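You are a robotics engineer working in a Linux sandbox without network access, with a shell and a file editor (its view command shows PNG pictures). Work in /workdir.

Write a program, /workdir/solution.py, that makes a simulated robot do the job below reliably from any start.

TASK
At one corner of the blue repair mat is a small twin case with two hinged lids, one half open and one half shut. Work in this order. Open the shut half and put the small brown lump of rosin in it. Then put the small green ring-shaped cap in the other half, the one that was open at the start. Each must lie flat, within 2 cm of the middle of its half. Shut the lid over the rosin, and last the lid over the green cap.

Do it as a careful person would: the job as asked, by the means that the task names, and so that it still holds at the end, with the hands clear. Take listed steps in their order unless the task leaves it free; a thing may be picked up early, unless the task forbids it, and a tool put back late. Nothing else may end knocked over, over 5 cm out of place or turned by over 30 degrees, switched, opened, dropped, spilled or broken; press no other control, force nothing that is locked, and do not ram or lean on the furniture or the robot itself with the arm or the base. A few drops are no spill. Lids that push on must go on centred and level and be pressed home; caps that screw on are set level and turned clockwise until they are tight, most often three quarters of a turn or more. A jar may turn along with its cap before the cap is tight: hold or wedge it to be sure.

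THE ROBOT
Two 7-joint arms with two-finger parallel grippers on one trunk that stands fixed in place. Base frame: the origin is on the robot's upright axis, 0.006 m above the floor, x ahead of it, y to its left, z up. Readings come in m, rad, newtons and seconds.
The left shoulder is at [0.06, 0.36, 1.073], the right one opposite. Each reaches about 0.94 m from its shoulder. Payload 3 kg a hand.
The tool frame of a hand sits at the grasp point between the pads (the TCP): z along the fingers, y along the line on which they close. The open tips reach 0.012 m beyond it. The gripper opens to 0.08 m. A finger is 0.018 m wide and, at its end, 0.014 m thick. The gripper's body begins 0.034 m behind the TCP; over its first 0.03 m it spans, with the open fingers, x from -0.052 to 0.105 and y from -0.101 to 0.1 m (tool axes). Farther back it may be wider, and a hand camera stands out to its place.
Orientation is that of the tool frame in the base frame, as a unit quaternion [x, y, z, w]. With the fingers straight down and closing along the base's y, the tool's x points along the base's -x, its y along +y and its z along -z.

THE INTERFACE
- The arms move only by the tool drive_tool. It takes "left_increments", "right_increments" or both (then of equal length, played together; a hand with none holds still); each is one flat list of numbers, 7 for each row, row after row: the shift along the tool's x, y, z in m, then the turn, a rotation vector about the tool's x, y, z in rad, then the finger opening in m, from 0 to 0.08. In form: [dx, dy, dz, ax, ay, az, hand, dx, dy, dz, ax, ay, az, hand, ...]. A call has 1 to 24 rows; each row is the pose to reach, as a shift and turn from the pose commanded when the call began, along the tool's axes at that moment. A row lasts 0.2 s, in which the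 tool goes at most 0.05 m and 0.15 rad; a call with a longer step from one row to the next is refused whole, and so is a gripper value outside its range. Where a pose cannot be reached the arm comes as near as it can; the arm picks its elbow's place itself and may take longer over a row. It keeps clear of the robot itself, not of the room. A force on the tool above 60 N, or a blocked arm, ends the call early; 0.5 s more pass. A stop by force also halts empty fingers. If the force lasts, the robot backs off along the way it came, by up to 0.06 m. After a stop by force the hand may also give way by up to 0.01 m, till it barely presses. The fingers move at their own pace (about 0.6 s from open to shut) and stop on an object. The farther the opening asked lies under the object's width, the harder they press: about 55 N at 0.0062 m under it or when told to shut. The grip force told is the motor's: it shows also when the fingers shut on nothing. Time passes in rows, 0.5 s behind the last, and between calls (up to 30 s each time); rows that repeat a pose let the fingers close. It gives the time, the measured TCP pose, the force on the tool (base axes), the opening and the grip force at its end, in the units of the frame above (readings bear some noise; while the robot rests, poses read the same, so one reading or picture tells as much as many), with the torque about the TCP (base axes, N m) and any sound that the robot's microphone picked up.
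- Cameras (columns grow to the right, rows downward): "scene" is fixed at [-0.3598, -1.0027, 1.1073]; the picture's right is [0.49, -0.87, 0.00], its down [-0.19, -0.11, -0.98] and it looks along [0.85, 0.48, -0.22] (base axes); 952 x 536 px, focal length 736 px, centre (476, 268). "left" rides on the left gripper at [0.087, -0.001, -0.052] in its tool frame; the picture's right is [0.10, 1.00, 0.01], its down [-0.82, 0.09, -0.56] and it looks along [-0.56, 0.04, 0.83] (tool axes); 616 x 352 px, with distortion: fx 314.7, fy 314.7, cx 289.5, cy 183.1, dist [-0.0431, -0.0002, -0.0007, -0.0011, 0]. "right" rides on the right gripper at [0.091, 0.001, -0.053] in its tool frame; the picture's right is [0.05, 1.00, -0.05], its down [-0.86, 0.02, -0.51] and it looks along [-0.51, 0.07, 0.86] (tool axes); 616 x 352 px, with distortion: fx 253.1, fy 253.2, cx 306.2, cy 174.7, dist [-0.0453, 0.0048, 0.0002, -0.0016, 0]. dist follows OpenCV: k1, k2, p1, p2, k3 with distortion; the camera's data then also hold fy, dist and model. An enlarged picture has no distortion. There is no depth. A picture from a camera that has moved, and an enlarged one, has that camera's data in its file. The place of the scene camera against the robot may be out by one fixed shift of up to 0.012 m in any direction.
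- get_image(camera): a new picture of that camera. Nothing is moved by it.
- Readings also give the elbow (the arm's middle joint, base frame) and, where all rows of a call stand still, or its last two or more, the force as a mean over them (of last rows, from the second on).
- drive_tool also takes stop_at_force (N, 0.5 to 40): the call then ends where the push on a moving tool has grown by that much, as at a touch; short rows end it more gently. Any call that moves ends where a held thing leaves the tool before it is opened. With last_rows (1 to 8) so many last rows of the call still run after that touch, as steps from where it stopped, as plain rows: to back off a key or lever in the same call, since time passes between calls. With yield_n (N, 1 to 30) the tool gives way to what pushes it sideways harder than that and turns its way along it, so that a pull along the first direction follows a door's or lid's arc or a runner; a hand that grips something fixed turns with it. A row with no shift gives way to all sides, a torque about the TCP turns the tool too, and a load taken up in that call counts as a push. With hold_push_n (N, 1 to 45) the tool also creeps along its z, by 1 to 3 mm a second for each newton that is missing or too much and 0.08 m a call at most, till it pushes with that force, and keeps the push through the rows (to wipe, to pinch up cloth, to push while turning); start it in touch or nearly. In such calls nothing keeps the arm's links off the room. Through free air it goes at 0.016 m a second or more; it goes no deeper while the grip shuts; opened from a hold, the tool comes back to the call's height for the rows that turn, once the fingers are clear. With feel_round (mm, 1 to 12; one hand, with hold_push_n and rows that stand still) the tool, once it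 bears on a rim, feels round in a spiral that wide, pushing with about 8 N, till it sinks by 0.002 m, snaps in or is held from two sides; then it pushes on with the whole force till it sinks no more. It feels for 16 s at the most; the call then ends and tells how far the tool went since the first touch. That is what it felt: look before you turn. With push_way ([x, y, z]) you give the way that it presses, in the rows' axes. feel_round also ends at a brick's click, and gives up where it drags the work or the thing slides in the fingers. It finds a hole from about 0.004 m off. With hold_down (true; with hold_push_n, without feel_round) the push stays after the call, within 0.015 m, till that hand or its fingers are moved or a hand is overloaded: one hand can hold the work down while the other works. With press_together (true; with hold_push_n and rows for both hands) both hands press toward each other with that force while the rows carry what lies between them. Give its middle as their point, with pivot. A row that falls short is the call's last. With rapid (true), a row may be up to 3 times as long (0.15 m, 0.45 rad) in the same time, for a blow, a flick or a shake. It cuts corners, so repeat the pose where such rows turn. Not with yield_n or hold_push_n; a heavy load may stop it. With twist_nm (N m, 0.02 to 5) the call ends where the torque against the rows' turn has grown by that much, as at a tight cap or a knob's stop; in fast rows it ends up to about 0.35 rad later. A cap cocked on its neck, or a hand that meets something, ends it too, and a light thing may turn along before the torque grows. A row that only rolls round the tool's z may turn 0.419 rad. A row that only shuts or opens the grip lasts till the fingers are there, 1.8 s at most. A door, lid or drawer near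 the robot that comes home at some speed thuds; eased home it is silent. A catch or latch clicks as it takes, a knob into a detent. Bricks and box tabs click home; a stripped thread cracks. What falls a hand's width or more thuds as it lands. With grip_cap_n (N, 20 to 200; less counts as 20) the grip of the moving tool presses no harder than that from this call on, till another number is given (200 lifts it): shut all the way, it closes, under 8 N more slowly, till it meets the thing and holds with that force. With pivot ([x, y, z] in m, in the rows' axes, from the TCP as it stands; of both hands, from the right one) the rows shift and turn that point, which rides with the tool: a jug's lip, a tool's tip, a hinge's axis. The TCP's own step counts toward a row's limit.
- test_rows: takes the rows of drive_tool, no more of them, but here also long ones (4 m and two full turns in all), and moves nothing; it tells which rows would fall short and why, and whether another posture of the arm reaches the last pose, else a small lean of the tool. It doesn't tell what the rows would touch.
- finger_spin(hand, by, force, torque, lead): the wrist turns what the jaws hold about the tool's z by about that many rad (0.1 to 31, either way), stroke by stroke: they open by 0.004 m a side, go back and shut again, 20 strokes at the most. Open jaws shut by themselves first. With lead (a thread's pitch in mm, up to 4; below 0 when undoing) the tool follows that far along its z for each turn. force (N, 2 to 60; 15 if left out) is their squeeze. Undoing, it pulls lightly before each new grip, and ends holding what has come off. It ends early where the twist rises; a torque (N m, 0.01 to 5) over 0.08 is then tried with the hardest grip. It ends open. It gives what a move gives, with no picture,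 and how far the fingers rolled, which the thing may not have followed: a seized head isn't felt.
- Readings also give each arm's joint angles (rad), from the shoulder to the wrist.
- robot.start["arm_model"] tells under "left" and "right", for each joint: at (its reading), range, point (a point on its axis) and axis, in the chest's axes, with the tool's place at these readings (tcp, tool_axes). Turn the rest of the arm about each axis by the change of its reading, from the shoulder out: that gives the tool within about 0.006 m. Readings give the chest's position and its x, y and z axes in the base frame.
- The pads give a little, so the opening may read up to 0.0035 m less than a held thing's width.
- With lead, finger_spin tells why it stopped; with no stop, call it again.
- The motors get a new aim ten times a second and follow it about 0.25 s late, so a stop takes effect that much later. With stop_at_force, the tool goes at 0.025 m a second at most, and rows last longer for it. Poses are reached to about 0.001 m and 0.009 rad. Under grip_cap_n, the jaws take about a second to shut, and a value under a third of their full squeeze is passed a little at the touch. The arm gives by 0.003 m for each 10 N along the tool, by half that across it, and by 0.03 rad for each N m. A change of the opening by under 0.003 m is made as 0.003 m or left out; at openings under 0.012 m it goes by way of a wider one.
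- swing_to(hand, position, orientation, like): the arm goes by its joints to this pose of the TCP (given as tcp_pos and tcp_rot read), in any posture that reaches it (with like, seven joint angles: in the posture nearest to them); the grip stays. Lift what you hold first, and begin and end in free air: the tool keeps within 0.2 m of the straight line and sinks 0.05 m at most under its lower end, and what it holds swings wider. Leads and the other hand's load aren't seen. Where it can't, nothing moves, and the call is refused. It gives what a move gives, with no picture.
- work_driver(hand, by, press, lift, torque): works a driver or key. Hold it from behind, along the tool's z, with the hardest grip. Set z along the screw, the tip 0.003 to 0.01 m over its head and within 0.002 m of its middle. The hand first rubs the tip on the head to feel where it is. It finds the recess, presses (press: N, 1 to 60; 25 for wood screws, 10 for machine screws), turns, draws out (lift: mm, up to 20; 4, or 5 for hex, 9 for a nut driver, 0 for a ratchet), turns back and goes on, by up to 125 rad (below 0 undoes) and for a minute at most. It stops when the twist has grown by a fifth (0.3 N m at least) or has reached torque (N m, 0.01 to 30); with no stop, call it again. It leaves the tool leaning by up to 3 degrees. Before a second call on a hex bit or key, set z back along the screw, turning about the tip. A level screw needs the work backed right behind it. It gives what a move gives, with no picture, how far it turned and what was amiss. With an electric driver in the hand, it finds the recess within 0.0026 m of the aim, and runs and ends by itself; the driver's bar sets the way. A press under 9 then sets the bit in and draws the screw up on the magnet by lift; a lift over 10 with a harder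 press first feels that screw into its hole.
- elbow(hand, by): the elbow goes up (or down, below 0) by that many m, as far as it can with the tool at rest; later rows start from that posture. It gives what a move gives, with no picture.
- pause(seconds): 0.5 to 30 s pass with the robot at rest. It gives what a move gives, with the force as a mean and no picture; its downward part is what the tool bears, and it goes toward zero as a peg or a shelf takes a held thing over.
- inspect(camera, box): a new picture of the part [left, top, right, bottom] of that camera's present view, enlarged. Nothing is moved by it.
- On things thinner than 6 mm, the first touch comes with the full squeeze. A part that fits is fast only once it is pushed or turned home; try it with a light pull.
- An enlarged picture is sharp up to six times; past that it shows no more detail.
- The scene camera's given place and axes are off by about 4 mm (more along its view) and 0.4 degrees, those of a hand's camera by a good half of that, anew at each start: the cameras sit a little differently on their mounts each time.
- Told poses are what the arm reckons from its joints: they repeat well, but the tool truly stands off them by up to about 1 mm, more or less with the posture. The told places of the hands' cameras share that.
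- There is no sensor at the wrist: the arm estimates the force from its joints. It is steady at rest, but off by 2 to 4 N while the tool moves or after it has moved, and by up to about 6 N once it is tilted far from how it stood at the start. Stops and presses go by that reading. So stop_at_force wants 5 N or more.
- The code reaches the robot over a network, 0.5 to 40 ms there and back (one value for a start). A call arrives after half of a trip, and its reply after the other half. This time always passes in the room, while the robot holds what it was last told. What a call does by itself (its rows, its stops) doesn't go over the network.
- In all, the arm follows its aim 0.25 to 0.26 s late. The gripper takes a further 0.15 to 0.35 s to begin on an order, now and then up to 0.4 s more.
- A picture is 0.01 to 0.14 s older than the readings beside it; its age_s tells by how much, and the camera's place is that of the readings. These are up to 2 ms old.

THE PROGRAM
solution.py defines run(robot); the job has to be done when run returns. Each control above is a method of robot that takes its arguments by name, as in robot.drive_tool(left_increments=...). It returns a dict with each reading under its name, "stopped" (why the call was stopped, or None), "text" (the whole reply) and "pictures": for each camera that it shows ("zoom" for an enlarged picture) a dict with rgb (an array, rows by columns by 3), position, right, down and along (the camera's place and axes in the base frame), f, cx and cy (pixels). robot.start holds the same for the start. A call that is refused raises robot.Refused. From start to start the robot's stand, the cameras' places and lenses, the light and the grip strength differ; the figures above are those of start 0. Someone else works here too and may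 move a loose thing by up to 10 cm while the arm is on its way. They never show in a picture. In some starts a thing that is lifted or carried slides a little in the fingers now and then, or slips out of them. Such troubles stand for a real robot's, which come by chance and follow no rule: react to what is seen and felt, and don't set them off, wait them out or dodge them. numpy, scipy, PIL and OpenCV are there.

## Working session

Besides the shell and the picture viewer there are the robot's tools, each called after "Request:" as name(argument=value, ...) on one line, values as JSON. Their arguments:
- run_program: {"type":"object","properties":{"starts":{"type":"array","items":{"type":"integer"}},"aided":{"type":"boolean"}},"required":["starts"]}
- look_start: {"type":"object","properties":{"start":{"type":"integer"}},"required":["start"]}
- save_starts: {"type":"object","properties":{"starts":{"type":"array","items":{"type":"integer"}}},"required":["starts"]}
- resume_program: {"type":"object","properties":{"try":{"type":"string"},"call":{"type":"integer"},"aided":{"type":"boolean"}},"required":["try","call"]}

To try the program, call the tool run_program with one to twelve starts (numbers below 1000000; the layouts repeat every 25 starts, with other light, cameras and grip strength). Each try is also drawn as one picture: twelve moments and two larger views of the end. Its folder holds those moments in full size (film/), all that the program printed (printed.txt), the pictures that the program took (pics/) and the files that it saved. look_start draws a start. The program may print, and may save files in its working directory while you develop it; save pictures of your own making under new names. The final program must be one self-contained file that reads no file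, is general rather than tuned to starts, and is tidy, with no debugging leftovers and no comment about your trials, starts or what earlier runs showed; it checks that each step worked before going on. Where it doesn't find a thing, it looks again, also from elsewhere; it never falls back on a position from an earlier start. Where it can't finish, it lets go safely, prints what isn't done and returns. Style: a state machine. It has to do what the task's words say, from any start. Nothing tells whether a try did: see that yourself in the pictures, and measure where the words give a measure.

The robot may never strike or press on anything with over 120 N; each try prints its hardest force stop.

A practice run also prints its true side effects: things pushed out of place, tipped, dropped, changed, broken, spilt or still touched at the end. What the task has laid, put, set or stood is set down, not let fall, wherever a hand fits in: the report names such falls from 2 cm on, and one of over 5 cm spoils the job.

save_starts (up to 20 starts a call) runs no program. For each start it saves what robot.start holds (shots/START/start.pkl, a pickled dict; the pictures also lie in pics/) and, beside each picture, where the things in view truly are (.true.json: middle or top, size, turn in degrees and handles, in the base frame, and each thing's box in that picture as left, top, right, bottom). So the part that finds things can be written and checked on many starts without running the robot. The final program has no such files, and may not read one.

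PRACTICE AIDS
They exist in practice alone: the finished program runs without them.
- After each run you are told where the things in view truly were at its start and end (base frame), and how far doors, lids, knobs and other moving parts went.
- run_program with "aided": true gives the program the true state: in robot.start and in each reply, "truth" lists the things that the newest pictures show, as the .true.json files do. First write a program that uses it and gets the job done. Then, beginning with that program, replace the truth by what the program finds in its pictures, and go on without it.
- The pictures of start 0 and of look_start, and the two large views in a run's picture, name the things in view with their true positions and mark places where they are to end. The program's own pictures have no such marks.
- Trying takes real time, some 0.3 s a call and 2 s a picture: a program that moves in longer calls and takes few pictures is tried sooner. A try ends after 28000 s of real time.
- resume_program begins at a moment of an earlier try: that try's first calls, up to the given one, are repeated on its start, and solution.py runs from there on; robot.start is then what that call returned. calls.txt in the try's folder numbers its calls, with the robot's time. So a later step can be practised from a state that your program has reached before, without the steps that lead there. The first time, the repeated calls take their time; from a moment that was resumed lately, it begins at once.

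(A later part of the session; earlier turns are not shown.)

```bash
cd /workdir && grep -E 'RES|Trace|Error' runs/020_start14/out.txt
```

```text
RES n [0.001, 0.003, 1.0] h 11.60 F [-2.4 -1.8  6.1]
RES    pressed h 11.60 [-8.1 -7.  23.1]
RES    drag [-30.5 -12.   29.4] later [-30.2 -12.   29.1] moved [0. 0. 0.] lag [-9.1  1.1 10.9]
RES    drag [16.6 -0.1 16.4] later [16.4 -0.1 16.8] moved [0. 0. 0.] lag [ 8.9  0.5 11.2]
RES n [0.138, 0.003, 0.99] h 12.70 F [-1.1 -2.2  5.7]
RES n [0.278, -0.004, 0.961] h 13.60 F [-1.7 -3.1  7.7]
RES n [0.407, 0.0, 0.913] h 14.10 F [-1.2 -1.4  6.9]
RES    pressed h 14.10 [-6.  -4.  24.8]
RES    drag [-0.4 -0.3  1.3] later [-1.1 -1.7  3.3] moved [0. 0. 0.] lag [0. 0. 0.]
RES    drag [22.   0.9 21.4] later [21.6  0.8 21.6] moved [-0.1  0.1  0. ] lag [13.  -0.5 11.1]
RES n [-0.206, 0.004, 0.979] h 13.30 F [-1.2 -2.6  7.2]
RES n [-0.408, 0.001, 0.913] h 14.10 F [-2. -2.  6.]
RES n [-0.618, 0.004, 0.786] h 14.60 F [-2.4 -2.3  6.6]
RES    pressed h 14.50 [-8.3 -8.2 25.6]
RES    drag [-30.2  -9.7  31.1] later [-29.9  -9.5  30.7] moved [0. 0. 0.] lag [-8.7  1.5 10.8]
RES    drag [17.4  1.7 18.5] later [17.6  0.2 18.7] moved [-0.1  0.1  0. ] lag [ 9.1  0.6 10.9]
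RES n [-0.002, 0.06, 0.998] h 12.40 F [-2.1 -1.5  5. ]
RES n [-0.0, 0.168, 0.986] h 14.00 F [ 0.4 -3.5  4.4]
RES    pressed h 13.57 [-2.6 -5.9 20.3]
RES    drag [ -2.4 -25.7  23.9] later [ -3.2 -23.7  23.2] moved [0.1 1.5 0.1] lag [ 1.4 -7.3  9.2]
RES    drag [ 0.2 17.2 16.2] later [ 0.2 17.  16.3] moved [ 0.1 -0.1  0. ] lag [-0.4 10.3 10.1]
RES n [-0.0, 0.332, 0.943] h 15.65 F [-2.6 -2.2  5.9]
RES n [-0.001, 0.499, 0.866] h 17.08 F [-0.5 -1.3  6.1]
RES    pressed h 17.07 [-1.8 -3.8 21. ]
RES    drag [ -2.5 -25.5  25.5] later [ -2.7 -25.5  25.8] moved [-0.1  0.1  0. ] lag [  0.3 -10.5   9.2]
RES    drag [ 1.8 16.6 16.1] later [ 2.1 16.7 16.2] moved [0. 0. 0.] lag [-1.4  9.5  9.8]
```

```bash
cd /workdir && ls && ls dev src runs && cat mk.sh && cat src/a_head.py && cat src/d_arm.py
```

```text
__pycache__
dev
lg
m1.png
m2.png
m_right.png
m_scene.png
mk.sh
pics
runs
shots
solution.py
src
start0
tr.py
xl
dev:
base.py
e1.py
e2.py
e3.py
e4.py
e5.py
e6.py
e7.py
ed.py
exp.py
fake.py
hook.py
i1.py
i2.py
i3.py
k1.py
k2.py
k3.py
l1.py
l2.py
l3.py
l4.py
lib0.py
ms.py
ov.py
p1.py
show.py
sm.py
t1.py
t2.py
t3.py
t4.py
viz.py
x1.py
x2.py
x9.py

runs:
002_start1
004_start1
005_start1
006_start1
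007_start1
008_start1
009_start4
010_start1
011_start1
012_start0
012_start1
012_start4
012_start6
013_start10
013_start12
013_start3
013_start4
013_start6
013_start8
014_start12
014_start13
014_start2
014_start26
014_start31
014_start8
015_start11
015_start14
015_start29
015_start5
015_start7
015_start9
016_start14
017_start5
018_start14
018_start5
019_start14
020_start14

src:
a_head.py
b_vision.py
c_fit.py
d_arm.py
e_job.py
#!/bin/bash
cd /workdir; cat src/*.py "$@" > solution.py; python3 -m py_compile solution.py
"""Puts the rosin and the green cap into the twin case on the repair mat and shuts both lids.

Places on the bench are given in the case frame: its origin lies on the hinge line between
the two halves, at the height of the case's rim; x runs from the lids' tabs to their hinges,
y along the hinges towards the narrow half, z up. All lengths are in metres.
"""
import collections
import copy
import itertools
from typing import NamedTuple

import cv2
import numpy as np
from scipy.optimize import least_squares, minimize
from scipy.spatial.transform import Rotation

MM = 0.001
UP = np.array([0.0, 0.0, 1.0])


def mm(*values):
    return np.array(values, float) * MM


def unit(v):
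    return np.asarray(v, float) / np.linalg.norm(v)


def turn(rotvec):
    return cv2.Rodrigues(np.asarray(rotvec, float))[0]


def rotvec_of(matrix):
    return Rotation.from_matrix(matrix).as_rotvec()


# ---------------------------------------------------------------- planning

TIP = 12 * MM
FINGER_HALF_WIDTH = 9 * MM
FINGER_THICKNESS = 14 * MM
ROW_STEP, ROW_TURN, MAX_ROWS = 0.04, 0.13, 24
LEAST_ELBOW_BEND = 0.74
WANTED_ROOM, LEAST_ROOM = 20 * MM, 2 * MM

# Keep-out boxes round the mat in the case frame: low corner, high corner, room wanted.
TALL_THINGS = np.array([
    mm(-310, 113, -800, 600, 135, 1500, 20),     # glass pane
    mm(-274, 78, -800, -222, 135, 1500, 20),     # near post
    mm(138, 66, -10, 190, 135, 1500, 20),        # far post
    mm(-222, 78, -10, -129, 120, 160, 15),       # bottle
    mm(-215, 70, -10, -136, 120, 160, 15),       # its belly
    mm(-205, 70, -10, -145, 120, 185, 20),       # its cap
    mm(-90, -800, -10, 300, -305, 125, 20),      # laptop and flux bottle
    mm(110, -800, -10, 330, -340, 340, 20),      # laptop screen
])
BENCH = mm(-310, -1200, -800, 600, 135, 4, 8)


class Trouble(Exception):
    """A step cannot be done."""


class Pose(NamedTuple):
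    position: np.ndarray
    axes: np.ndarray

    def raised(self, height):
        return Pose(self.position + UP * height, self.axes)

    def turned_about(self, point, rotvec):
        rotation = turn(rotvec)
        return Pose(point + rotation @ (self.position - point), rotation @ self.axes)


def attitude(yaw, ahead=0.0, aside=0.0):
    """Tool axes with the fingers down, turned by yaw, then pointed along x and y (degrees)."""
    return turn(np.radians([aside, -ahead, 0.0])) @ turn(UP * np.radians(yaw)) @ np.diag([-1.0, 1.0, -1.0])


def between(start, end, step=ROW_STEP, angle=ROW_TURN):
    """Evenly spaced poses after start, up to end."""
    shift, spin = end.position - start.position, rotvec_of(start.axes.T @ end.axes)
    count = int(max(1, np.ceil(np.linalg.norm(shift) / step), np.ceil(np.linalg.norm(spin) / angle)))
    return [Pose(start.position + shift * k, start.axes @ turn(spin * k)) for k in np.arange(1, count + 1) / count]


def through(start, poses, step=ROW_STEP, angle=ROW_TURN):
    return [pose for a, b in zip([start, *poses], poses) for pose in between(a, b, step, angle)]


def lid_boxes(half, degrees):
    """Keep-out lines along an open lid's upper edge and tab."""
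    middle = half.middle[1]
    lines = [(LID_LENGTH, half.right, half.left), (LID_LENGTH + 4.5 * MM, middle - 3 * MM, middle + 3 * MM)]
    return np.array([[*lid_point(radius, degrees, y0), *lid_point(radius, degrees, y1), 4 * MM]
                     for radius, y0, y1 in lines])


def hand_balls(inward, camera_position, camera_along):
    """Balls (x, y, z, radius) in the tool frame that fill the hand; the last two are the fingers."""
    balls = [(x, y, -40, 6) for x in (-13, -4, 4, 13) for y in np.linspace(-96, 96, 31)]
    balls += [(x, y, z, 20) for x, z in ((-6, -62), (6, -62), (-12, -84), (12, -84)) for y in np.linspace(-84, 84, 7)]
    balls += [(-40, y, z, 14) for y in (-8, 8) for z in (-62, -84)]
    balls += [(0, 0, z, 50) for z in (-135, -175, -215, -250)]
    balls += [(-42, -42 * inward, -128, 32), (0, 92 * inward, -105, 15), (58, 0, -84, 14)]
    balls += [(*(camera_position / MM - 14 * camera_along), 22), (0, -30, -12, 28), (0, 30, -12, 28)]
    return np.array(balls) * MM


class Chain:
    """Kinematics and bulk of one arm."""

    def __init__(self, start, side, eye):
        model = start["arm_model"][side]
        chest, axes = np.array(start["chest position"]), np.array(start["chest axes"])
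        self.zero = np.array(model["at"])
        self.low, self.high = np.array(model["range"]).T + [[0.06], [-0.06]]
        self.low[3] = LEAST_ELBOW_BEND
        self.points = chest + np.array(model["point"]) @ axes
        self.axes = np.array([unit(axis) for axis in np.array(model["axis"]) @ axes])
        self.tool = Pose(chest + np.array(model["tcp"]) @ axes,
                         Rotation.from_matrix((np.array(model["tool_axes"]) @ axes).T).as_matrix())
        self.inward = 1 if side == "right" else -1
        self.hand = hand_balls(self.inward, eye.position, eye.axes[:, 2])

    def place(self, joints):
        """The tool's pose, and a point and the direction of each joint's axis."""
        rotation, shift = np.eye(3), np.zeros(3)
        points, axes = np.empty((7, 3)), np.empty((7, 3))
        for i, angle in enumerate(joints - self.zero):
            points[i], axes[i] = rotation @ self.points[i] + shift, rotation @ self.axes[i]
            rotation = rotation @ turn(self.axes[i] * angle)
            shift = points[i] - rotation @ self.points[i]
        return Pose(rotation @ self.tool.position + shift, rotation @ self.tool.axes), points, axes

    def follow(self, joints, goal):
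        """The nearest joint angles that give a nearby pose; None where it is out of reach."""
        low, high = np.minimum(self.low, joints - 0.02), np.maximum(self.high, joints + 0.02)
        for _ in range(6):
            pose, points, axes = self.place(joints)
            error = np.append(goal.position - pose.position, cv2.Rodrigues(goal.axes @ pose.axes.T)[0])
            if np.abs(error).max() < 3e-4:
                return joints if np.all((joints > low) & (joints < high)) else None
            jacobian = np.hstack([np.cross(axes, pose.position - points), axes]).T
            joints = joints + jacobian.T @ np.linalg.solve(jacobian @ jacobian.T + 1e-6 * np.eye(6), error)
        return None

    def swivelled(self, joints):
        """Postures that hold the tool where it is, with the elbow swung to either side."""
        pose, postures = self.place(joints)[0], [joints]
        for nudge in (-0.12, 0.12):
            posture = joints
            for _ in range(5):
                posture = self.follow(posture + nudge * np.array([-0.7, 0, 1, 0, -0.7, 0, 0]), pose)
                if posture is None:
                    break
                postures.append(posture)
        return postures

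    def balls(self, joints):
        pose, points, axes = self.place(joints)
        shoulder, elbow, wrist = points[0], points[3], points[4]
        upper, bulge = unit(points[2] - shoulder), axes[5] * self.inward
        back = axes[4] * np.sign(axes[4] @ (elbow - wrist))
        arm = [(shoulder + upper * d, 0.065) for d in (0.1, 0.18, 0.26)]
        arm += [(elbow + axes[3] * d, 0.068) for d in (-0.045, 0.045)]
        arm += [(wrist + back * d + bulge * b, radius) for d, b, radius in (
            (0, 0, 0.058), (0, 0.08, 0.058), (0.06, 0.085, 0.045), (0.12, 0.075, 0.04),
            (0.18, 0.04, 0.058), (0.24, 0, 0.062), (0.31, 0, 0.062))]
        hand = np.column_stack([pose.position + self.hand[:, :3] @ pose.axes.T, self.hand[:, 3]])
        return np.vstack([[[*centre, radius] for centre, radius in arm], hand])


def room_left(balls, frame, boxes):
    """For each box, its distance from the arm. The fingers count for the tall things only."""
    centres = frame.from_base(balls[:, :3])[:, None]
    outside = np.maximum(np.maximum(boxes[:, :3] - centres, centres - boxes[:, 3:6]), 0.0)
    room = np.linalg.norm(outside, axis=2) - balls[:, 3:]
    room[-2:, len(TALL_THINGS):] = np.inf
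    return room.min(axis=0)


def gap_between(balls, others):
    distance = np.linalg.norm(balls[:, None, :3] - others[:, :3], axis=2)
    return np.min(distance - balls[:, 3:] - others[:, 3])


# ---------------------------------------------------------------- moving

class Arm:
    """One arm: its newest readings, the pose and opening it was last told, and its moves."""

    def __init__(self, robot, side):
        self.robot, self.side = robot, side
        self.clicked = False
        self.read(robot.start)
        self.aim, self.opening = self.pose, self.width
        self.start_view = View(robot.start["pictures"][side])
        self.eye = Pose((self.start_view.position - self.pose.position) @ self.pose.axes,
                        self.pose.axes.T @ self.start_view.axes)
        self.chain = Chain(robot.start, side, self.eye)

    def read(self, reply):
        side = self.side
        self.pose = Pose(np.array(reply[side + "_tcp_pos"]), Rotation.from_quat(reply[side + "_tcp_rot"]).as_matrix())
        self.joints = np.array(reply[side + "_joint angles"])
        self.force = np.array(reply[side + "_ft_force"])
        self.torque = np.array(reply[side + "_ft_torque"])
        self.width = reply[side + "_gripper_width"]
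        self.clicked |= "click" in reply["text"]

    def play(self, poses, opening=None, **options):
        """Drives through the poses, one a row. Returns why it stopped early, or None."""
        if opening is not None:
            self.opening = opening
        for first in range(0, len(poses), MAX_ROWS):
            part, (origin, axes) = poses[first:first + MAX_ROWS], self.aim
            rows = [[*((pose.position - origin) @ axes), *rotvec_of(axes.T @ pose.axes), np.clip(self.opening, 0, 0.08)]
                    for pose in part]
            reply = self.robot.drive_tool(**{self.side + "_increments": np.ravel(rows).tolist()}, **options)
            self.read(reply)
            if reply["stopped"]:
                self.aim = self.pose
                return reply["stopped"]
            self.aim = part[-1]
        return None

    def move(self, *poses, step=ROW_STEP, angle=ROW_TURN, rest=0, **options):
        rows = through(self.aim, poses, step, angle)
        return self.play(rows + rows[-1:] * rest, **options)

    def travel(self, *poses, **options):
        """A move that begins in free air, where the arm stands as it was told."""
        self.aim = self.pose
        return self.move(*poses, **options)

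    def take_posture(self, joints):
        """Swings the elbow round to the given joint angles, if the robot allows it."""
        if np.abs(joints - self.joints).max() > 0.1:
            try:
                self.read(self.robot.swing_to(hand=self.side, position=self.pose.position.tolist(), like=joints.tolist(),
                                              orientation=Rotation.from_matrix(self.pose.axes).as_quat().tolist()))
            except self.robot.Refused:
                return
            self.aim = self.pose

    def set_fingers(self, opening, **options):
        return self.play([self.aim], opening, **options)

    def look(self, points=None):
        """A picture from the hand's camera, enlarged to the part that holds the given points."""
        if points is None:
            return View(self.robot.get_image(camera=self.side)["pictures"][self.side])
        view = copy.copy(self.start_view)
        view.position = self.pose.position + self.pose.axes @ self.eye.position
        view.axes = self.pose.axes @ self.eye.axes
        pixels = np.clip(view.project(points)[0], 0, view.size)
        size = view.size * np.clip(np.max(np.ptp(pixels, axis=0) / view.size), 1 / 6, 0.95)
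        corner = np.clip((pixels.min(0) + pixels.max(0) - size) / 2, 0, view.size - size)
        box = [int(value) for value in (*corner, *(corner + size))]
        return View(self.robot.inspect(camera=self.side, box=box)["pictures"]["zoom"])

    def rehearse(self, poses, frame, lids=(), joints=None):
        """How far a path eats into the room wanted round things, and the joints at its end.

        The first is infinite where the path is out of reach or would touch something.
        """
        joints = self.joints if joints is None else joints
        boxes = np.vstack([TALL_THINGS, BENCH, *lids])
        at_start = room_left(self.chain.balls(joints), frame, boxes)
        least, wanted = np.minimum(LEAST_ROOM, at_start - MM), np.minimum(boxes[:, 6], at_start)
        worst = 0.0
        for pose in through(self.chain.place(joints)[0], poses, 0.03, 0.2):
            joints = self.chain.follow(joints, pose)
            if joints is None:
                return np.inf, None
            room = room_left(self.chain.balls(joints), frame, boxes)
            if np.any(room < least):
                return np.inf, None
            wanted = np.clip(room, wanted, boxes[:, 6])
            worst = max(worst, np.max(wanted - room))
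        return worst, joints
```

```bash
cd /workdir && cat src/e_job.py
```

```text
# ---------------------------------------------------------------- the job

LEANS = [(ahead, aside) for ahead in range(0, 29, 4) for aside in range(0, 33, 4) if np.hypot(ahead, aside) < 37]
TRAVEL_Z = 64 * MM
CARRY_Z = 11 * MM
GENTLE_GRIP, FULL_GRIP = 20, 200
TOUCH_FORCE, PRESS_LIMIT = 6, 52
AJAR, LOW, STEEP, UPRIGHT, WIDE_OPEN = 5.0, 30.0, 60.0, 94.0, 106.0

# Where the hand's camera stands, and the hand's yaw in degrees, for each kind of look.
SURVEY = ((mm(-110, -100, 175), 45), (mm(-20, -100, 135), 105), (mm(-135, -35, 135), 0))
CASE_VIEWS = ((mm(-20, -105, 140), 100), (mm(-110, -90, 150), 50), (mm(-60, -120, 135), 80))
SEARCH_VIEWS = ((mm(-170, -160, 190), 90), (mm(-70, -150, 175), 90), (mm(-170, -280, 220), 90),
                (mm(-260, -110, 200), 20))


def tip_extent(axes, opening, direction):
    """How far the two fingertips' end faces reach from their middle along a direction."""
    along = np.abs(np.asarray(direction, float) @ axes)
    return FINGER_HALF_WIDTH * along[0] + (opening / 2 + FINGER_THICKNESS) * along[1]


def box_corners(low, high):
    return np.array(list(itertools.product(*zip(low, high))))


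def lies_in_place(item, seen):
    """Whether an item lies near the middle of its half, too far from the walls to lean on one."""
    offset = np.abs(seen.centre - item.half.middle)[:2]
    return np.linalg.norm(offset) < 15 * MM and np.all(offset < (item.half.inside - item.length) / 2 + 1.5 * MM)


class Job:
    """The state machine. Each state does one step, checks it and returns the next state."""

    def __init__(self, robot):
        self.robot = robot
        self.arms = [Arm(robot, "right"), Arm(robot, "left")]
        self.arm = None
        self.frame = None
        self.mount = np.zeros(6)
        self.matches = []
        self.angles = {WIDE: 0.0, NARROW: 100.0}
        self.item, self.half = ROSIN, WIDE
        self.sighting = None
        self.held_width = None
        self.visits = collections.Counter()
        self.to_do = ["open the shut half", "put the rosin in", "put the green cap in",
                      "shut the wide half", "shut the narrow half"]

    def run(self):
        state = self.find_bench
        try:
            while state:
                state = state()
        except (Trouble, self.robot.Refused) as trouble:
            print("Stopped:", trouble)
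            self.give_up()
        print("Not done: " + "; ".join(self.to_do) if self.to_do else "Done.")

    def attempt(self, what, limit):
        """Counts the tries at one step from 0 and gives up at the limit."""
        self.visits[what] += 1
        if self.visits[what] > limit:
            raise Trouble("could not " + what)
        return self.visits[what] - 1

    def tick_off(self, step):
        if step in self.to_do:
            self.to_do.remove(step)

    # -- poses and paths

    def tips_at(self, point, axes, opening=0.0):
        """The pose that centres the fingertips over a point, with their lowest edge at its height."""
        middle = np.asarray(point) + UP * tip_extent(axes, opening, UP)
        return Pose(self.frame.to_base(middle - TIP * axes[:, 2]), self.frame.axes @ axes)

    def tips(self):
        """The point that the fingertips are centred over, at the height of their lowest edge."""
        position, axes = self.arm.pose
        return self.frame.from_base(position + TIP * axes[:, 2]) - UP * tip_extent(axes, self.arm.width, UP)

    def left_tip_height(self):
        """The height in the base frame of the pad's lower edge on the hand's +y side."""
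        position, axes = self.arm.pose
        return position[2] + axes[2] @ [0.0, self.arm.width / 2, TIP] - 6 * MM * abs(axes[2, 0])

    def at_height(self, pose, height):
        """The pose raised, where need be, so that the open fingertips are at least that high."""
        lowest = self.frame.from_base(pose.position + TIP * pose.axes[:, 2])[2] - tip_extent(pose.axes, 0.08, UP)
        return pose.raised(max(0.0, height - lowest))

    def over_to(self, pose):
        """A path to a pose that passes above the open lids."""
        return [self.at_height(self.arm.pose, TRAVEL_Z), self.at_height(pose, TRAVEL_Z), pose]

    def choose(self, options, what):
        """The best of the options (cost, path, ...) that can be driven, without its cost."""
        lids = [lid_boxes(half, angle) for half, angle in self.angles.items() if angle > 30]
        best_cost, best = np.inf, None
        for cost, *option in sorted(options, key=lambda option: option[0]):
            if cost >= best_cost:
                break
            cost += 0.5 * self.arm.rehearse(option[0], self.frame, lids)[0] / MM
            if cost < best_cost:
                best_cost, best = cost, option
        if best is None:
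            raise Trouble("no clear way to " + what)
        return best

    def drive(self, path, **options):
        """Drives a path through free air and checks that the hand arrived."""
        stopped = self.arm.travel(*path, **options)
        if stopped or np.linalg.norm(self.arm.pose.position - path[-1].position) > 8 * MM:
            raise Trouble(f"the hand did not get where it should ({stopped})")

    def lower(self, depth, **options):
        """Goes down slowly till the hand bears on something. Returns why it stopped, or None."""
        return self.arm.move(self.arm.aim.raised(-depth), step=1.2 * MM, stop_at_force=TOUCH_FORCE, **options)

    # -- looking

    def look(self, low, high):
        return self.arm.look(self.frame.to_base(box_corners(low, high))).remounted(self.mount)

    def go_to_view(self, camera, yaw):
        """Brings the hand's camera to a place, with the open fingers at the edge of its picture."""
        options = []
        for turned, (ahead, aside) in itertools.product((0, 15, 30, -15), LEANS):
            axes = self.frame.axes @ attitude(yaw + turned, ahead, aside)
            pose = self.at_height(Pose(self.frame.to_base(camera) - axes @ self.arm.eye.position, axes), TRAVEL_Z)
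            options.append((0.3 * ahead + 0.8 * aside + 0.1 * abs(turned), self.over_to(pose)))
        self.drive(self.choose(options, "a place to look from")[0], opening=0.08, rest=1)

    def match_case(self, doubt, mount):
        view = self.arm.look(self.frame.to_base(box_corners(mm(-90, -64, 0), mm(4, 60, 0))))
        return EdgeMatch(view.remounted(mount), self.frame, case_edges(self.angles), doubt)

    def look_at_case(self):
        """Looks at the case from the side, follows a shift of the mat and measures both lids."""
        for camera, yaw in CASE_VIEWS:
            self.go_to_view(camera, yaw)
            match = self.match_case(12 * MM, self.mount)
            if match.share > 0.35:
                frame = match.at_height(self.frame.origin[2])
                view = self.look(mm(-55, -62, 0), mm(20, 52, 45))
                angles = {half: lid_angle(view, frame, half) for half in self.angles}
                if None not in angles.values():
                    self.frame, self.angles = frame, angles
                    return
        raise Trouble("the case and its lids are not made out")

    def look_near(self, centre, reach):
        """Looks closely at a small part of the bench. Returns the item's sighting, or None."""
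        low, high = centre - [reach, reach, 0], centre + [reach, reach, 0]
        return next((seen for seen in find_item(self.look(low, high), self.frame, self.item, low, high)
                     if seen.misfit < 0.75), None)

    # -- states: getting ready

    def find_bench(self):
        tries = self.attempt("find the blue mat", 4)
        pictures = self.robot.start["pictures"]
        if tries:
            for arm in self.arms:
                arm.travel(arm.pose.raised(0.04).turned_about(arm.pose.position, UP * 0.25 * tries * (-1) ** tries))
            pictures = {name: self.robot.get_image(camera=name)["pictures"][name] for name in pictures}
        self.frame = find_mat([View(picture) for picture in pictures.values()])
        return self.choose_arm if self.frame else self.find_bench

    def awkwardness(self, arm, joints):
        """How much the hand has to lean, and the arm to crowd things, to work from a posture."""
        def cost(point, axes):
            return arm.rehearse([self.tips_at(point, axes)], self.frame, joints=joints)[0] / MM

        return (min(lean + cost(mm(-45, 10, 30), attitude(90, lean / 2, lean)) for lean in range(0, 33, 8))
                + min(lean + cost(mm(-42, -27, 10), attitude(0, lean)) for lean in range(0, 25, 6)))

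    def choose_arm(self):
        """Takes the arm and posture that suit the case best and moves the other arm away."""
        station = self.tips_at(mm(-110, -90, 110), attitude(30))
        gate = self.tips_at(mm(-330, -120, 280), attitude(15))
        plans = []
        for arm in self.arms:
            level = Pose(np.append(station.position[:2], arm.pose.position[2]), station.axes)
            routes = [(*arm.rehearse(path, self.frame), path) for path in ([station], [level, station], [gate, station])]
            crowding, arrival, path = min(routes, key=lambda route: route[0] / MM + len(route[2]))
            if arrival is not None:
                plans += [(crowding / MM + self.awkwardness(arm, joints) + 6 * np.linalg.norm(joints - arrival),
                           arm, path, joints) for joints in arm.chain.swivelled(arrival)]
        cost, arm, path, joints = min(plans, key=lambda plan: plan[0], default=(np.inf,) * 4)
        if cost == np.inf:
            raise Trouble("neither arm reaches the case")
        postures = [arm.rehearse([self.tips_at(point, attitude(60))], self.frame, joints=joints)[1]
                    for point in mm([-250, -70, 100], [-250, -190, 100], [-80, -190, 100], [-60, -20, 100])]
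        busy = np.vstack([arm.chain.balls(q) for q in [arm.joints, joints, *postures] if q is not None])
        self.park(next(other for other in self.arms if other is not arm), busy)
        self.arm = arm
        self.drive(path)
        arm.take_posture(joints)
        return self.survey_case

    def park(self, idle, busy):
        plans = []
        for back, out, up in itertools.product((0, 0.04, 0.12), (0, 0.1, 0.2, 0.3), (0, 0.1)):
            behind = Pose(idle.pose.position + [-back, 0, up], idle.pose.axes)
            path = [behind, Pose(behind.position + [0, -out * idle.chain.inward, 0], behind.axes)]
            crowding, joints = idle.rehearse(path, self.frame)
            if joints is not None:
                gap = min(gap_between(idle.chain.balls(joints), busy), 0.08)
                plans.append((2 * crowding - gap + 0.05 * (back + out + up), path))
        if plans:
            idle.travel(*min(plans, key=lambda plan: plan[0])[1])

    def survey_case(self):
        """Measures the case from three sides, which also tells how the camera sits on the hand."""
        tries = self.attempt("make out the case", 3)
        self.matches = []
        for camera, yaw in SURVEY:
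            self.go_to_view(camera + UP * 0.02 * tries, yaw)
            match = self.match_case(0.024 + 0.01 * tries, np.zeros(6))
            if match.share > 0.4:
                self.matches.append(match)
                self.frame = match.frame
        if len(self.matches) < 2:
            views = [self.arm.look(), View(self.robot.get_image(camera="scene")["pictures"]["scene"])]
            self.frame = find_mat(views) or self.frame
            return self.survey_case
        self.frame, self.mount = fit_case(self.matches)
        return self.pry_catch

    # -- states: opening

    def pry_catch(self):
        """Frees the lid from its catch, which is stronger than the mat is heavy.

        The hand leans, so that one pad takes the lid's edge and the other the wall of the box
        below the opposite edge. Leaning on lifts the one and holds the other down.
        """
        self.attempt("free the lid from its catch", 5)
        arm, span = self.arm, WIDE.left - WIDE.right
        opening = span + 6 * MM
        point = np.array([-40 * MM, WIDE.middle[1], 7 * MM])
        options = [(ahead, self.over_to(self.tips_at(point, attitude(0, ahead, 3.5), opening)))
                   for ahead in range(0, 25, 2)]
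        path, = self.choose(options, "the shut lid")
        self.drive(path, opening=opening)
        arm.travel(path[-1].raised(-5 * MM))
        if not self.lower(14 * MM):
            return self.survey_case
        rim_height = self.left_tip_height()
        if self.matches:
            self.frame, self.mount = fit_case(self.matches, rim_height)
            self.matches = []
        arm.move(arm.aim.raised(-MM), opening=span - 13 * MM, grip_cap_n=FULL_GRIP, rest=4)
        gripped = arm.aim
        fulcrum = self.frame.to_base([point[0], WIDE.right, -3 * MM])
        for degrees in range(1, 14):
            lean = self.frame.axes[:, 0] * np.radians(degrees)
            stopped = arm.move(gripped.turned_about(fulcrum, lean).raised(-0.6 * MM * degrees))
            if stopped or arm.width < span - 4 * MM or self.left_tip_height() > rim_height + 3 * MM:
                break
        arm.set_fingers(opening + 4 * MM)
        arm.move(arm.aim.raised(20 * MM))
        self.angles[WIDE] = AJAR
        return self.check_opening

    def check_opening(self):
        self.look_at_case()
        if self.angles[WIDE] < AJAR / 2:
            return self.pry_catch
        if self.angles[WIDE] < STEEP - 13:
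            return self.lift_lid
        if min(self.angles.values()) < UPRIGHT:
            return self.push_lid_open
        self.tick_off("open the shut half")
        return self.search_item

    def lift_lid(self):
        """Pinches the free lid by its front corners and turns with it as far as the arm allows."""
        self.attempt("lift the lid", 10)
        arm, span, start = self.arm, WIDE.left - WIDE.right, self.angles[WIDE]
        corner = lid_point(LID_LENGTH - 5 * MM, start, WIDE.middle[1], LID_Z / 2)
        hinge = self.frame.to_base(HINGE)
        options = []
        for ahead, end, slip in itertools.product(range(0, 45, 3), np.arange(STEEP, start + 5, -3), (0.0, 0.8)):
            axes = attitude(0, ahead)
            x, y, z = corner + axes @ mm(-4, 0, 6) - UP * tip_extent(axes, 0.0, UP)
            pinch = self.tips_at([x, y, max(z, RIM_Z + MM)], axes)
            swings = np.radians(np.linspace(0, end - start, 2 + int((end - start) / 4)))[:, None] * self.frame.axes[:, 1]
            arc = [pinch.turned_about(self.frame.to_base(corner), -slip * swing).turned_about(hinge, swing)
                   for swing in swings]
            options.append((STEEP - end + 0.1 * abs(2 * ahead + start - end) + 100 * slip,
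                            self.over_to(pinch.raised(10 * MM)) + arc, end))
        path, end = self.choose(options, "swing the lid")
        self.drive(path[:3], opening=span + 10 * MM)
        arm.travel(path[3], step=2 * MM, stop_at_force=TOUCH_FORCE)
        arm.set_fingers(span - 5 * MM, grip_cap_n=GENTLE_GRIP)
        if abs(arm.width - span) < 3 * MM:
            arm.move(*path[4:], stop_at_force=15)
            self.angles[WIDE] = end
        arm.set_fingers(span + 10 * MM)
        return self.check_opening

    def push_lid_open(self):
        """Pushes the less open lid back with shut fingers."""
        self.attempt("push the lid open", 5)
        half = min(self.angles, key=self.angles.get)
        y, start = half.middle[1] - 10 * MM, self.angles[half]
        before = lid_point(LID_LENGTH + 5 * MM, min(start, 90), y)[0] - 4 * MM
        options = []
        for yaw, lean in itertools.product((90, 0), [lean for lean in LEANS if start + lean[0] >= STEEP]):
            axes = attitude(yaw, *lean)
            reach, rise = tip_extent(axes, 0.0, [1, 0, 0]), 2 * tip_extent(axes, 0.0, UP)
            end = lid_point(32 * MM, WIDE_OPEN, y) - [reach, 0, rise / 2]
            first = self.tips_at([before - reach, y, end[2]], axes)
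            options.append((0.4 * np.hypot(*lean), self.over_to(first) + [self.tips_at(end, axes)]))
        path, = self.choose(options, "push the lid open")
        self.drive(path[:3], opening=0.0)
        self.arm.travel(path[3], step=3 * MM, stop_at_force=8)
        self.arm.travel(Pose(self.arm.pose.position - 8 * MM * self.frame.axes[:, 0], path[3].axes))
        self.angles[half] = WIDE_OPEN
        return self.check_opening

    # -- states: putting an item away

    def search_item(self):
        tries = self.attempt("find the " + self.item.name, 12)
        self.go_to_view(*SEARCH_VIEWS[tries % len(SEARCH_VIEWS)])
        view = self.arm.look().remounted(self.mount)
        guesses = find_item(view, self.frame, self.item, mm(-330, -260), mm(60, 70))[:4]
        closer = [self.look_near(guess.centre, 0.022) for guess in guesses if guess.misfit < guesses[0].misfit + 0.5]
        self.sighting = min(filter(None, closer), key=lambda seen: seen.misfit, default=None)
        return self.measure_item if self.sighting else self.search_item

    def measure_item(self):
        """Takes a close look from nearly straight above, where the item's height hardly matters."""
        x, y, _ = self.sighting.centre
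        self.go_to_view([x, min(y - 50 * MM, -110 * MM), 155 * MM], 90)
        self.sighting = self.look_near(self.sighting.centre, 0.04)
        if self.sighting is None:
            return self.search_item
        return self.next_item if lies_in_place(self.item, self.sighting) else self.pick_item

    def grasp_options(self):
        item, seen = self.item, self.sighting
        clutter = np.vstack([seen.clutter, case_edges(self.angles)[:, :3]])
        grasps = [(yaw, item.width, 0.0) for yaw in range(-30, 151, 15)]
        if item.length > item.width:
            grasps = [((seen.heading + quarter + 40) % 180 - 40, width, cost)
                      for quarter, width, cost in ((0, item.width, 0.0), (90, item.length, 6.0))]
        for (yaw, width, cost), spare in itertools.product(grasps, mm(14, 7)):
            opening = width + spare
            x, y, _ = np.abs((clutter - seen.centre) @ attitude(yaw)).T
            under = np.sum((x < FINGER_HALF_WIDTH + 2 * MM) & (y < opening / 2 + FINGER_THICKNESS + 2 * MM))
            cost += 0.02 * abs(yaw - 90) + 0.5 * under - 0.3 * spare / MM
            for lean in LEANS:
                axes = attitude(yaw, *lean)
                pose = self.tips_at([*seen.centre[:2], FLOOR_Z], axes, opening)
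                yield cost + 3 * tip_extent(axes, opening, UP) / MM, pose, opening

    def pick_item(self):
        self.attempt("pick up the " + self.item.name, 8)
        arm, hover = self.arm, 16 * MM
        options = [(cost, self.over_to(pose.raised(hover))) for cost, pose, _ in self.grasp_options()]
        self.drive(self.choose(options, "the " + self.item.name)[0], opening=0.05, rest=1)
        close = self.look_near(self.sighting.centre, 0.03)
        if close is None or np.linalg.norm(close.centre - self.sighting.centre) > 6 * MM:
            return self.search_item
        options = [(cost, [pose.raised(hover), pose.raised(9 * MM), pose], opening)
                   for cost, pose, opening in self.grasp_options()]
        path, opening = self.choose(options, "the " + self.item.name)
        self.drive(path[:1], opening=opening, rest=2)
        arm.travel(path[1])
        self.lower(16 * MM)
        arm.move(arm.aim.raised(0.8 * MM))
        arm.set_fingers(0.0, grip_cap_n=GENTLE_GRIP)
        if not 0.7 * self.item.width < arm.width < 1.25 * self.item.length:
            arm.set_fingers(opening)
            return self.search_item
        self.held_width = arm.width
        return self.carry_item

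    def holding(self):
        return self.arm.width > 0.5 * self.item.height

    def carry_item(self):
        """Carries the item low, round the other half if it can, and sets it down in its own.

        Where the fingers do not fit between the walls, they come down on the rim.
        """
        arm, half, width = self.arm, self.item.half, self.held_width
        fits = half.inside[1] > width + 2 * FINGER_THICKNESS + 6 * MM
        yaws, ground = ((0,), FLOOR_Z) if fits else (range(75, 136, 15), RIM_Z)
        lanes = mm(-30) if half is WIDE else mm(-95, -66, -30)
        lifted = arm.pose.raised(max(CARRY_Z - self.tips()[2], 5 * MM))
        options = []
        for yaw, lean, short, (rank, lane) in itertools.product(yaws, LEANS, (0, 1), enumerate(lanes)):
            axes = attitude(yaw, *lean)
            x, y, _ = half.middle - mm(2, 0, 0) - short * mm(3, 2 if fits else 4, 0)
            points = [(lane, WIDE.right - 20 * MM, CARRY_Z), (lane, y - 15 * MM, CARRY_Z), (x, y, CARRY_Z), (x, y, ground)]
            if self.tips()[1] > WIDE.right and self.tips()[0] > lanes[0]:
                points = points[2:]
            cost = tip_extent(axes, width, UP) / MM + 0.1 * np.hypot(*lean) + 1.5 * short + 4 * rank
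            options.append((cost, [lifted, *(self.tips_at(point, axes, width) for point in points)]))
        path, = self.choose(options, "the " + half.name)
        stopped = arm.travel(path[0], step=0.01) or arm.move(*path[1:-1], step=0.025)
        if not stopped and self.holding():
            arm.travel(path[-2].raised(-4 * MM))
            self.lower(CARRY_Z - ground + 3 * MM)
            arm.move(arm.aim.raised(0.8 * MM))
            arm.set_fingers(arm.width + 6 * MM)
            arm.travel(arm.pose.raised(15 * MM), step=5 * MM)
        elif self.holding():
            self.attempt("carry the " + self.item.name, 3)
            return self.carry_item
        self.held_width = None
        return self.check_item

    def check_item(self):
        self.look_at_case()
        if min(self.angles.values()) < STEEP + 20:
            return self.check_opening
        self.sighting = self.look_near(self.item.half.middle, 0.035)
        if self.sighting is None:
            return self.search_item
        return self.next_item if lies_in_place(self.item, self.sighting) else self.measure_item

    def next_item(self):
        self.tick_off(f"put the {self.item.name} in")
        if self.item is ROSIN:
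            self.item = CAP
            return self.search_item
        self.item, self.arm.clicked = ROSIN, False
        rosin = self.look_near(WIDE.middle, 0.035)
        return self.swing_lid_down if rosin and lies_in_place(ROSIN, rosin) else self.search_item

    # -- states: shutting

    def swing_lid_down(self):
        """Sweeps the lid down from behind, with shut fingers or the open hand's far finger."""
        half = self.half
        self.attempt("swing down the lid of the " + half.name, 5)
        behind = max(lid_point(radius, self.angles[half], 0.0, LID_Z)[0] for radius in mm(30, 52)) + 4 * MM
        options = []
        for opening, yaw, lean, short in itertools.product((0.0, 0.08), (90, 105), LEANS, mm(0, 12)):
            axes, y = attitude(yaw, *lean), half.middle[1] - short
            contact = axes @ [0.0, -opening / 2 if opening else FINGER_THICKNESS, TIP]
            start = behind + FINGER_HALF_WIDTH * abs(axes[0, 0]) + 16 * MM * np.tan(np.radians(lean[0]))
            sweep = [self.at_height(Pose(self.frame.to_base([x, y, z] - contact), self.frame.axes @ axes), 6 * MM)
                     for x, z in [(start, 33 * MM), *mm([-20, 33], [-40, 15])]]
            x, _, z = self.frame.from_base(sweep[-1].position) + contact
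            end = np.degrees(np.arctan2(z - LID_Z, -x))
            if end < min(self.angles[half] - 8, 43):
                cost = 0.4 * np.hypot(*lean) + 0.2 * short / MM + 0.05 * yaw + 40 * opening + 0.3 * end
                options.append((cost, self.over_to(sweep[0]) + sweep[1:], opening, end))
        path, opening, end = self.choose(options, "the back of the lid")
        self.drive(path[:2], opening=opening)
        self.arm.travel(*path[2:], step=5 * MM, stop_at_force=12)
        self.angles[half] = end
        return self.check_shutting

    def press_lid_home(self):
        """Presses on the lid's front, harder step by step, till its catch clicks."""
        half, arm = self.half, self.arm
        self.attempt("shut the " + half.name, 4)
        options = []
        for yaw, lean, short in itertools.product((90, 105), LEANS, mm(0, 10)):
            axes = attitude(yaw, *lean)
            front = [MM - LID_LENGTH + tip_extent(axes, 0.0, [1, 0, 0]), half.middle[1] - short, 32 * MM]
            above = self.tips_at(front, axes)
            options.append((0.4 * np.hypot(*lean) + 0.2 * short / MM + 0.05 * yaw,
                            [*self.over_to(above), above.raised(-23 * MM), above.raised(-30 * MM)]))
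        path, = self.choose(options, "the front of the lid")
        self.drive(path[:2], opening=0.0)
        arm.travel(path[2])
        arm.move(path[3], step=4 * MM, stop_at_force=12)
        self.lower(14 * MM)
        for _ in range(20):
            if arm.clicked or np.linalg.norm(arm.force) > PRESS_LIMIT or self.tips()[2] > 8 * MM:
                break
            ease = np.append(arm.force[:2] * 0.1 * MM, -2.5 * MM)
            if arm.move(Pose(arm.aim.position + ease, arm.aim.axes), step=1.5 * MM):
                break
        arm.move(path[2], step=0.01)
        self.angles[half] = AJAR
        return self.check_shutting

    def check_shutting(self):
        self.look_at_case()
        angle, clicked, self.arm.clicked = self.angles[self.half], self.arm.clicked, False
        if angle > LOW:
            return self.swing_lid_down
        if angle > (3.0 if clicked else 1.2):
            return self.press_lid_home
        self.angles[self.half] = 0.0
        self.tick_off("shut the " + self.half.name)
        if self.half is WIDE:
            self.half = NARROW
            return self.swing_lid_down if self.angles[NARROW] > LOW else self.press_lid_home
        return self.withdraw

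    # -- states: ending

    def withdraw(self):
        self.go_to_view(mm(-175, -190, 235), 60)

    def give_up(self):
        """Sets down what is held, where the hand is, and moves clear."""
        if self.arm is None:
            return
        try:
            if self.held_width is not None and self.holding():
                self.arm.aim = self.arm.pose
                self.lower(self.tips()[2] - TABLE_Z + 4 * MM)
            self.arm.set_fingers(self.arm.width + 8 * MM)
            self.withdraw()
        except (Trouble, self.robot.Refused) as trouble:
            print("The hand stays where it is:", trouble)


def run(robot):
    Job(robot).run()
```

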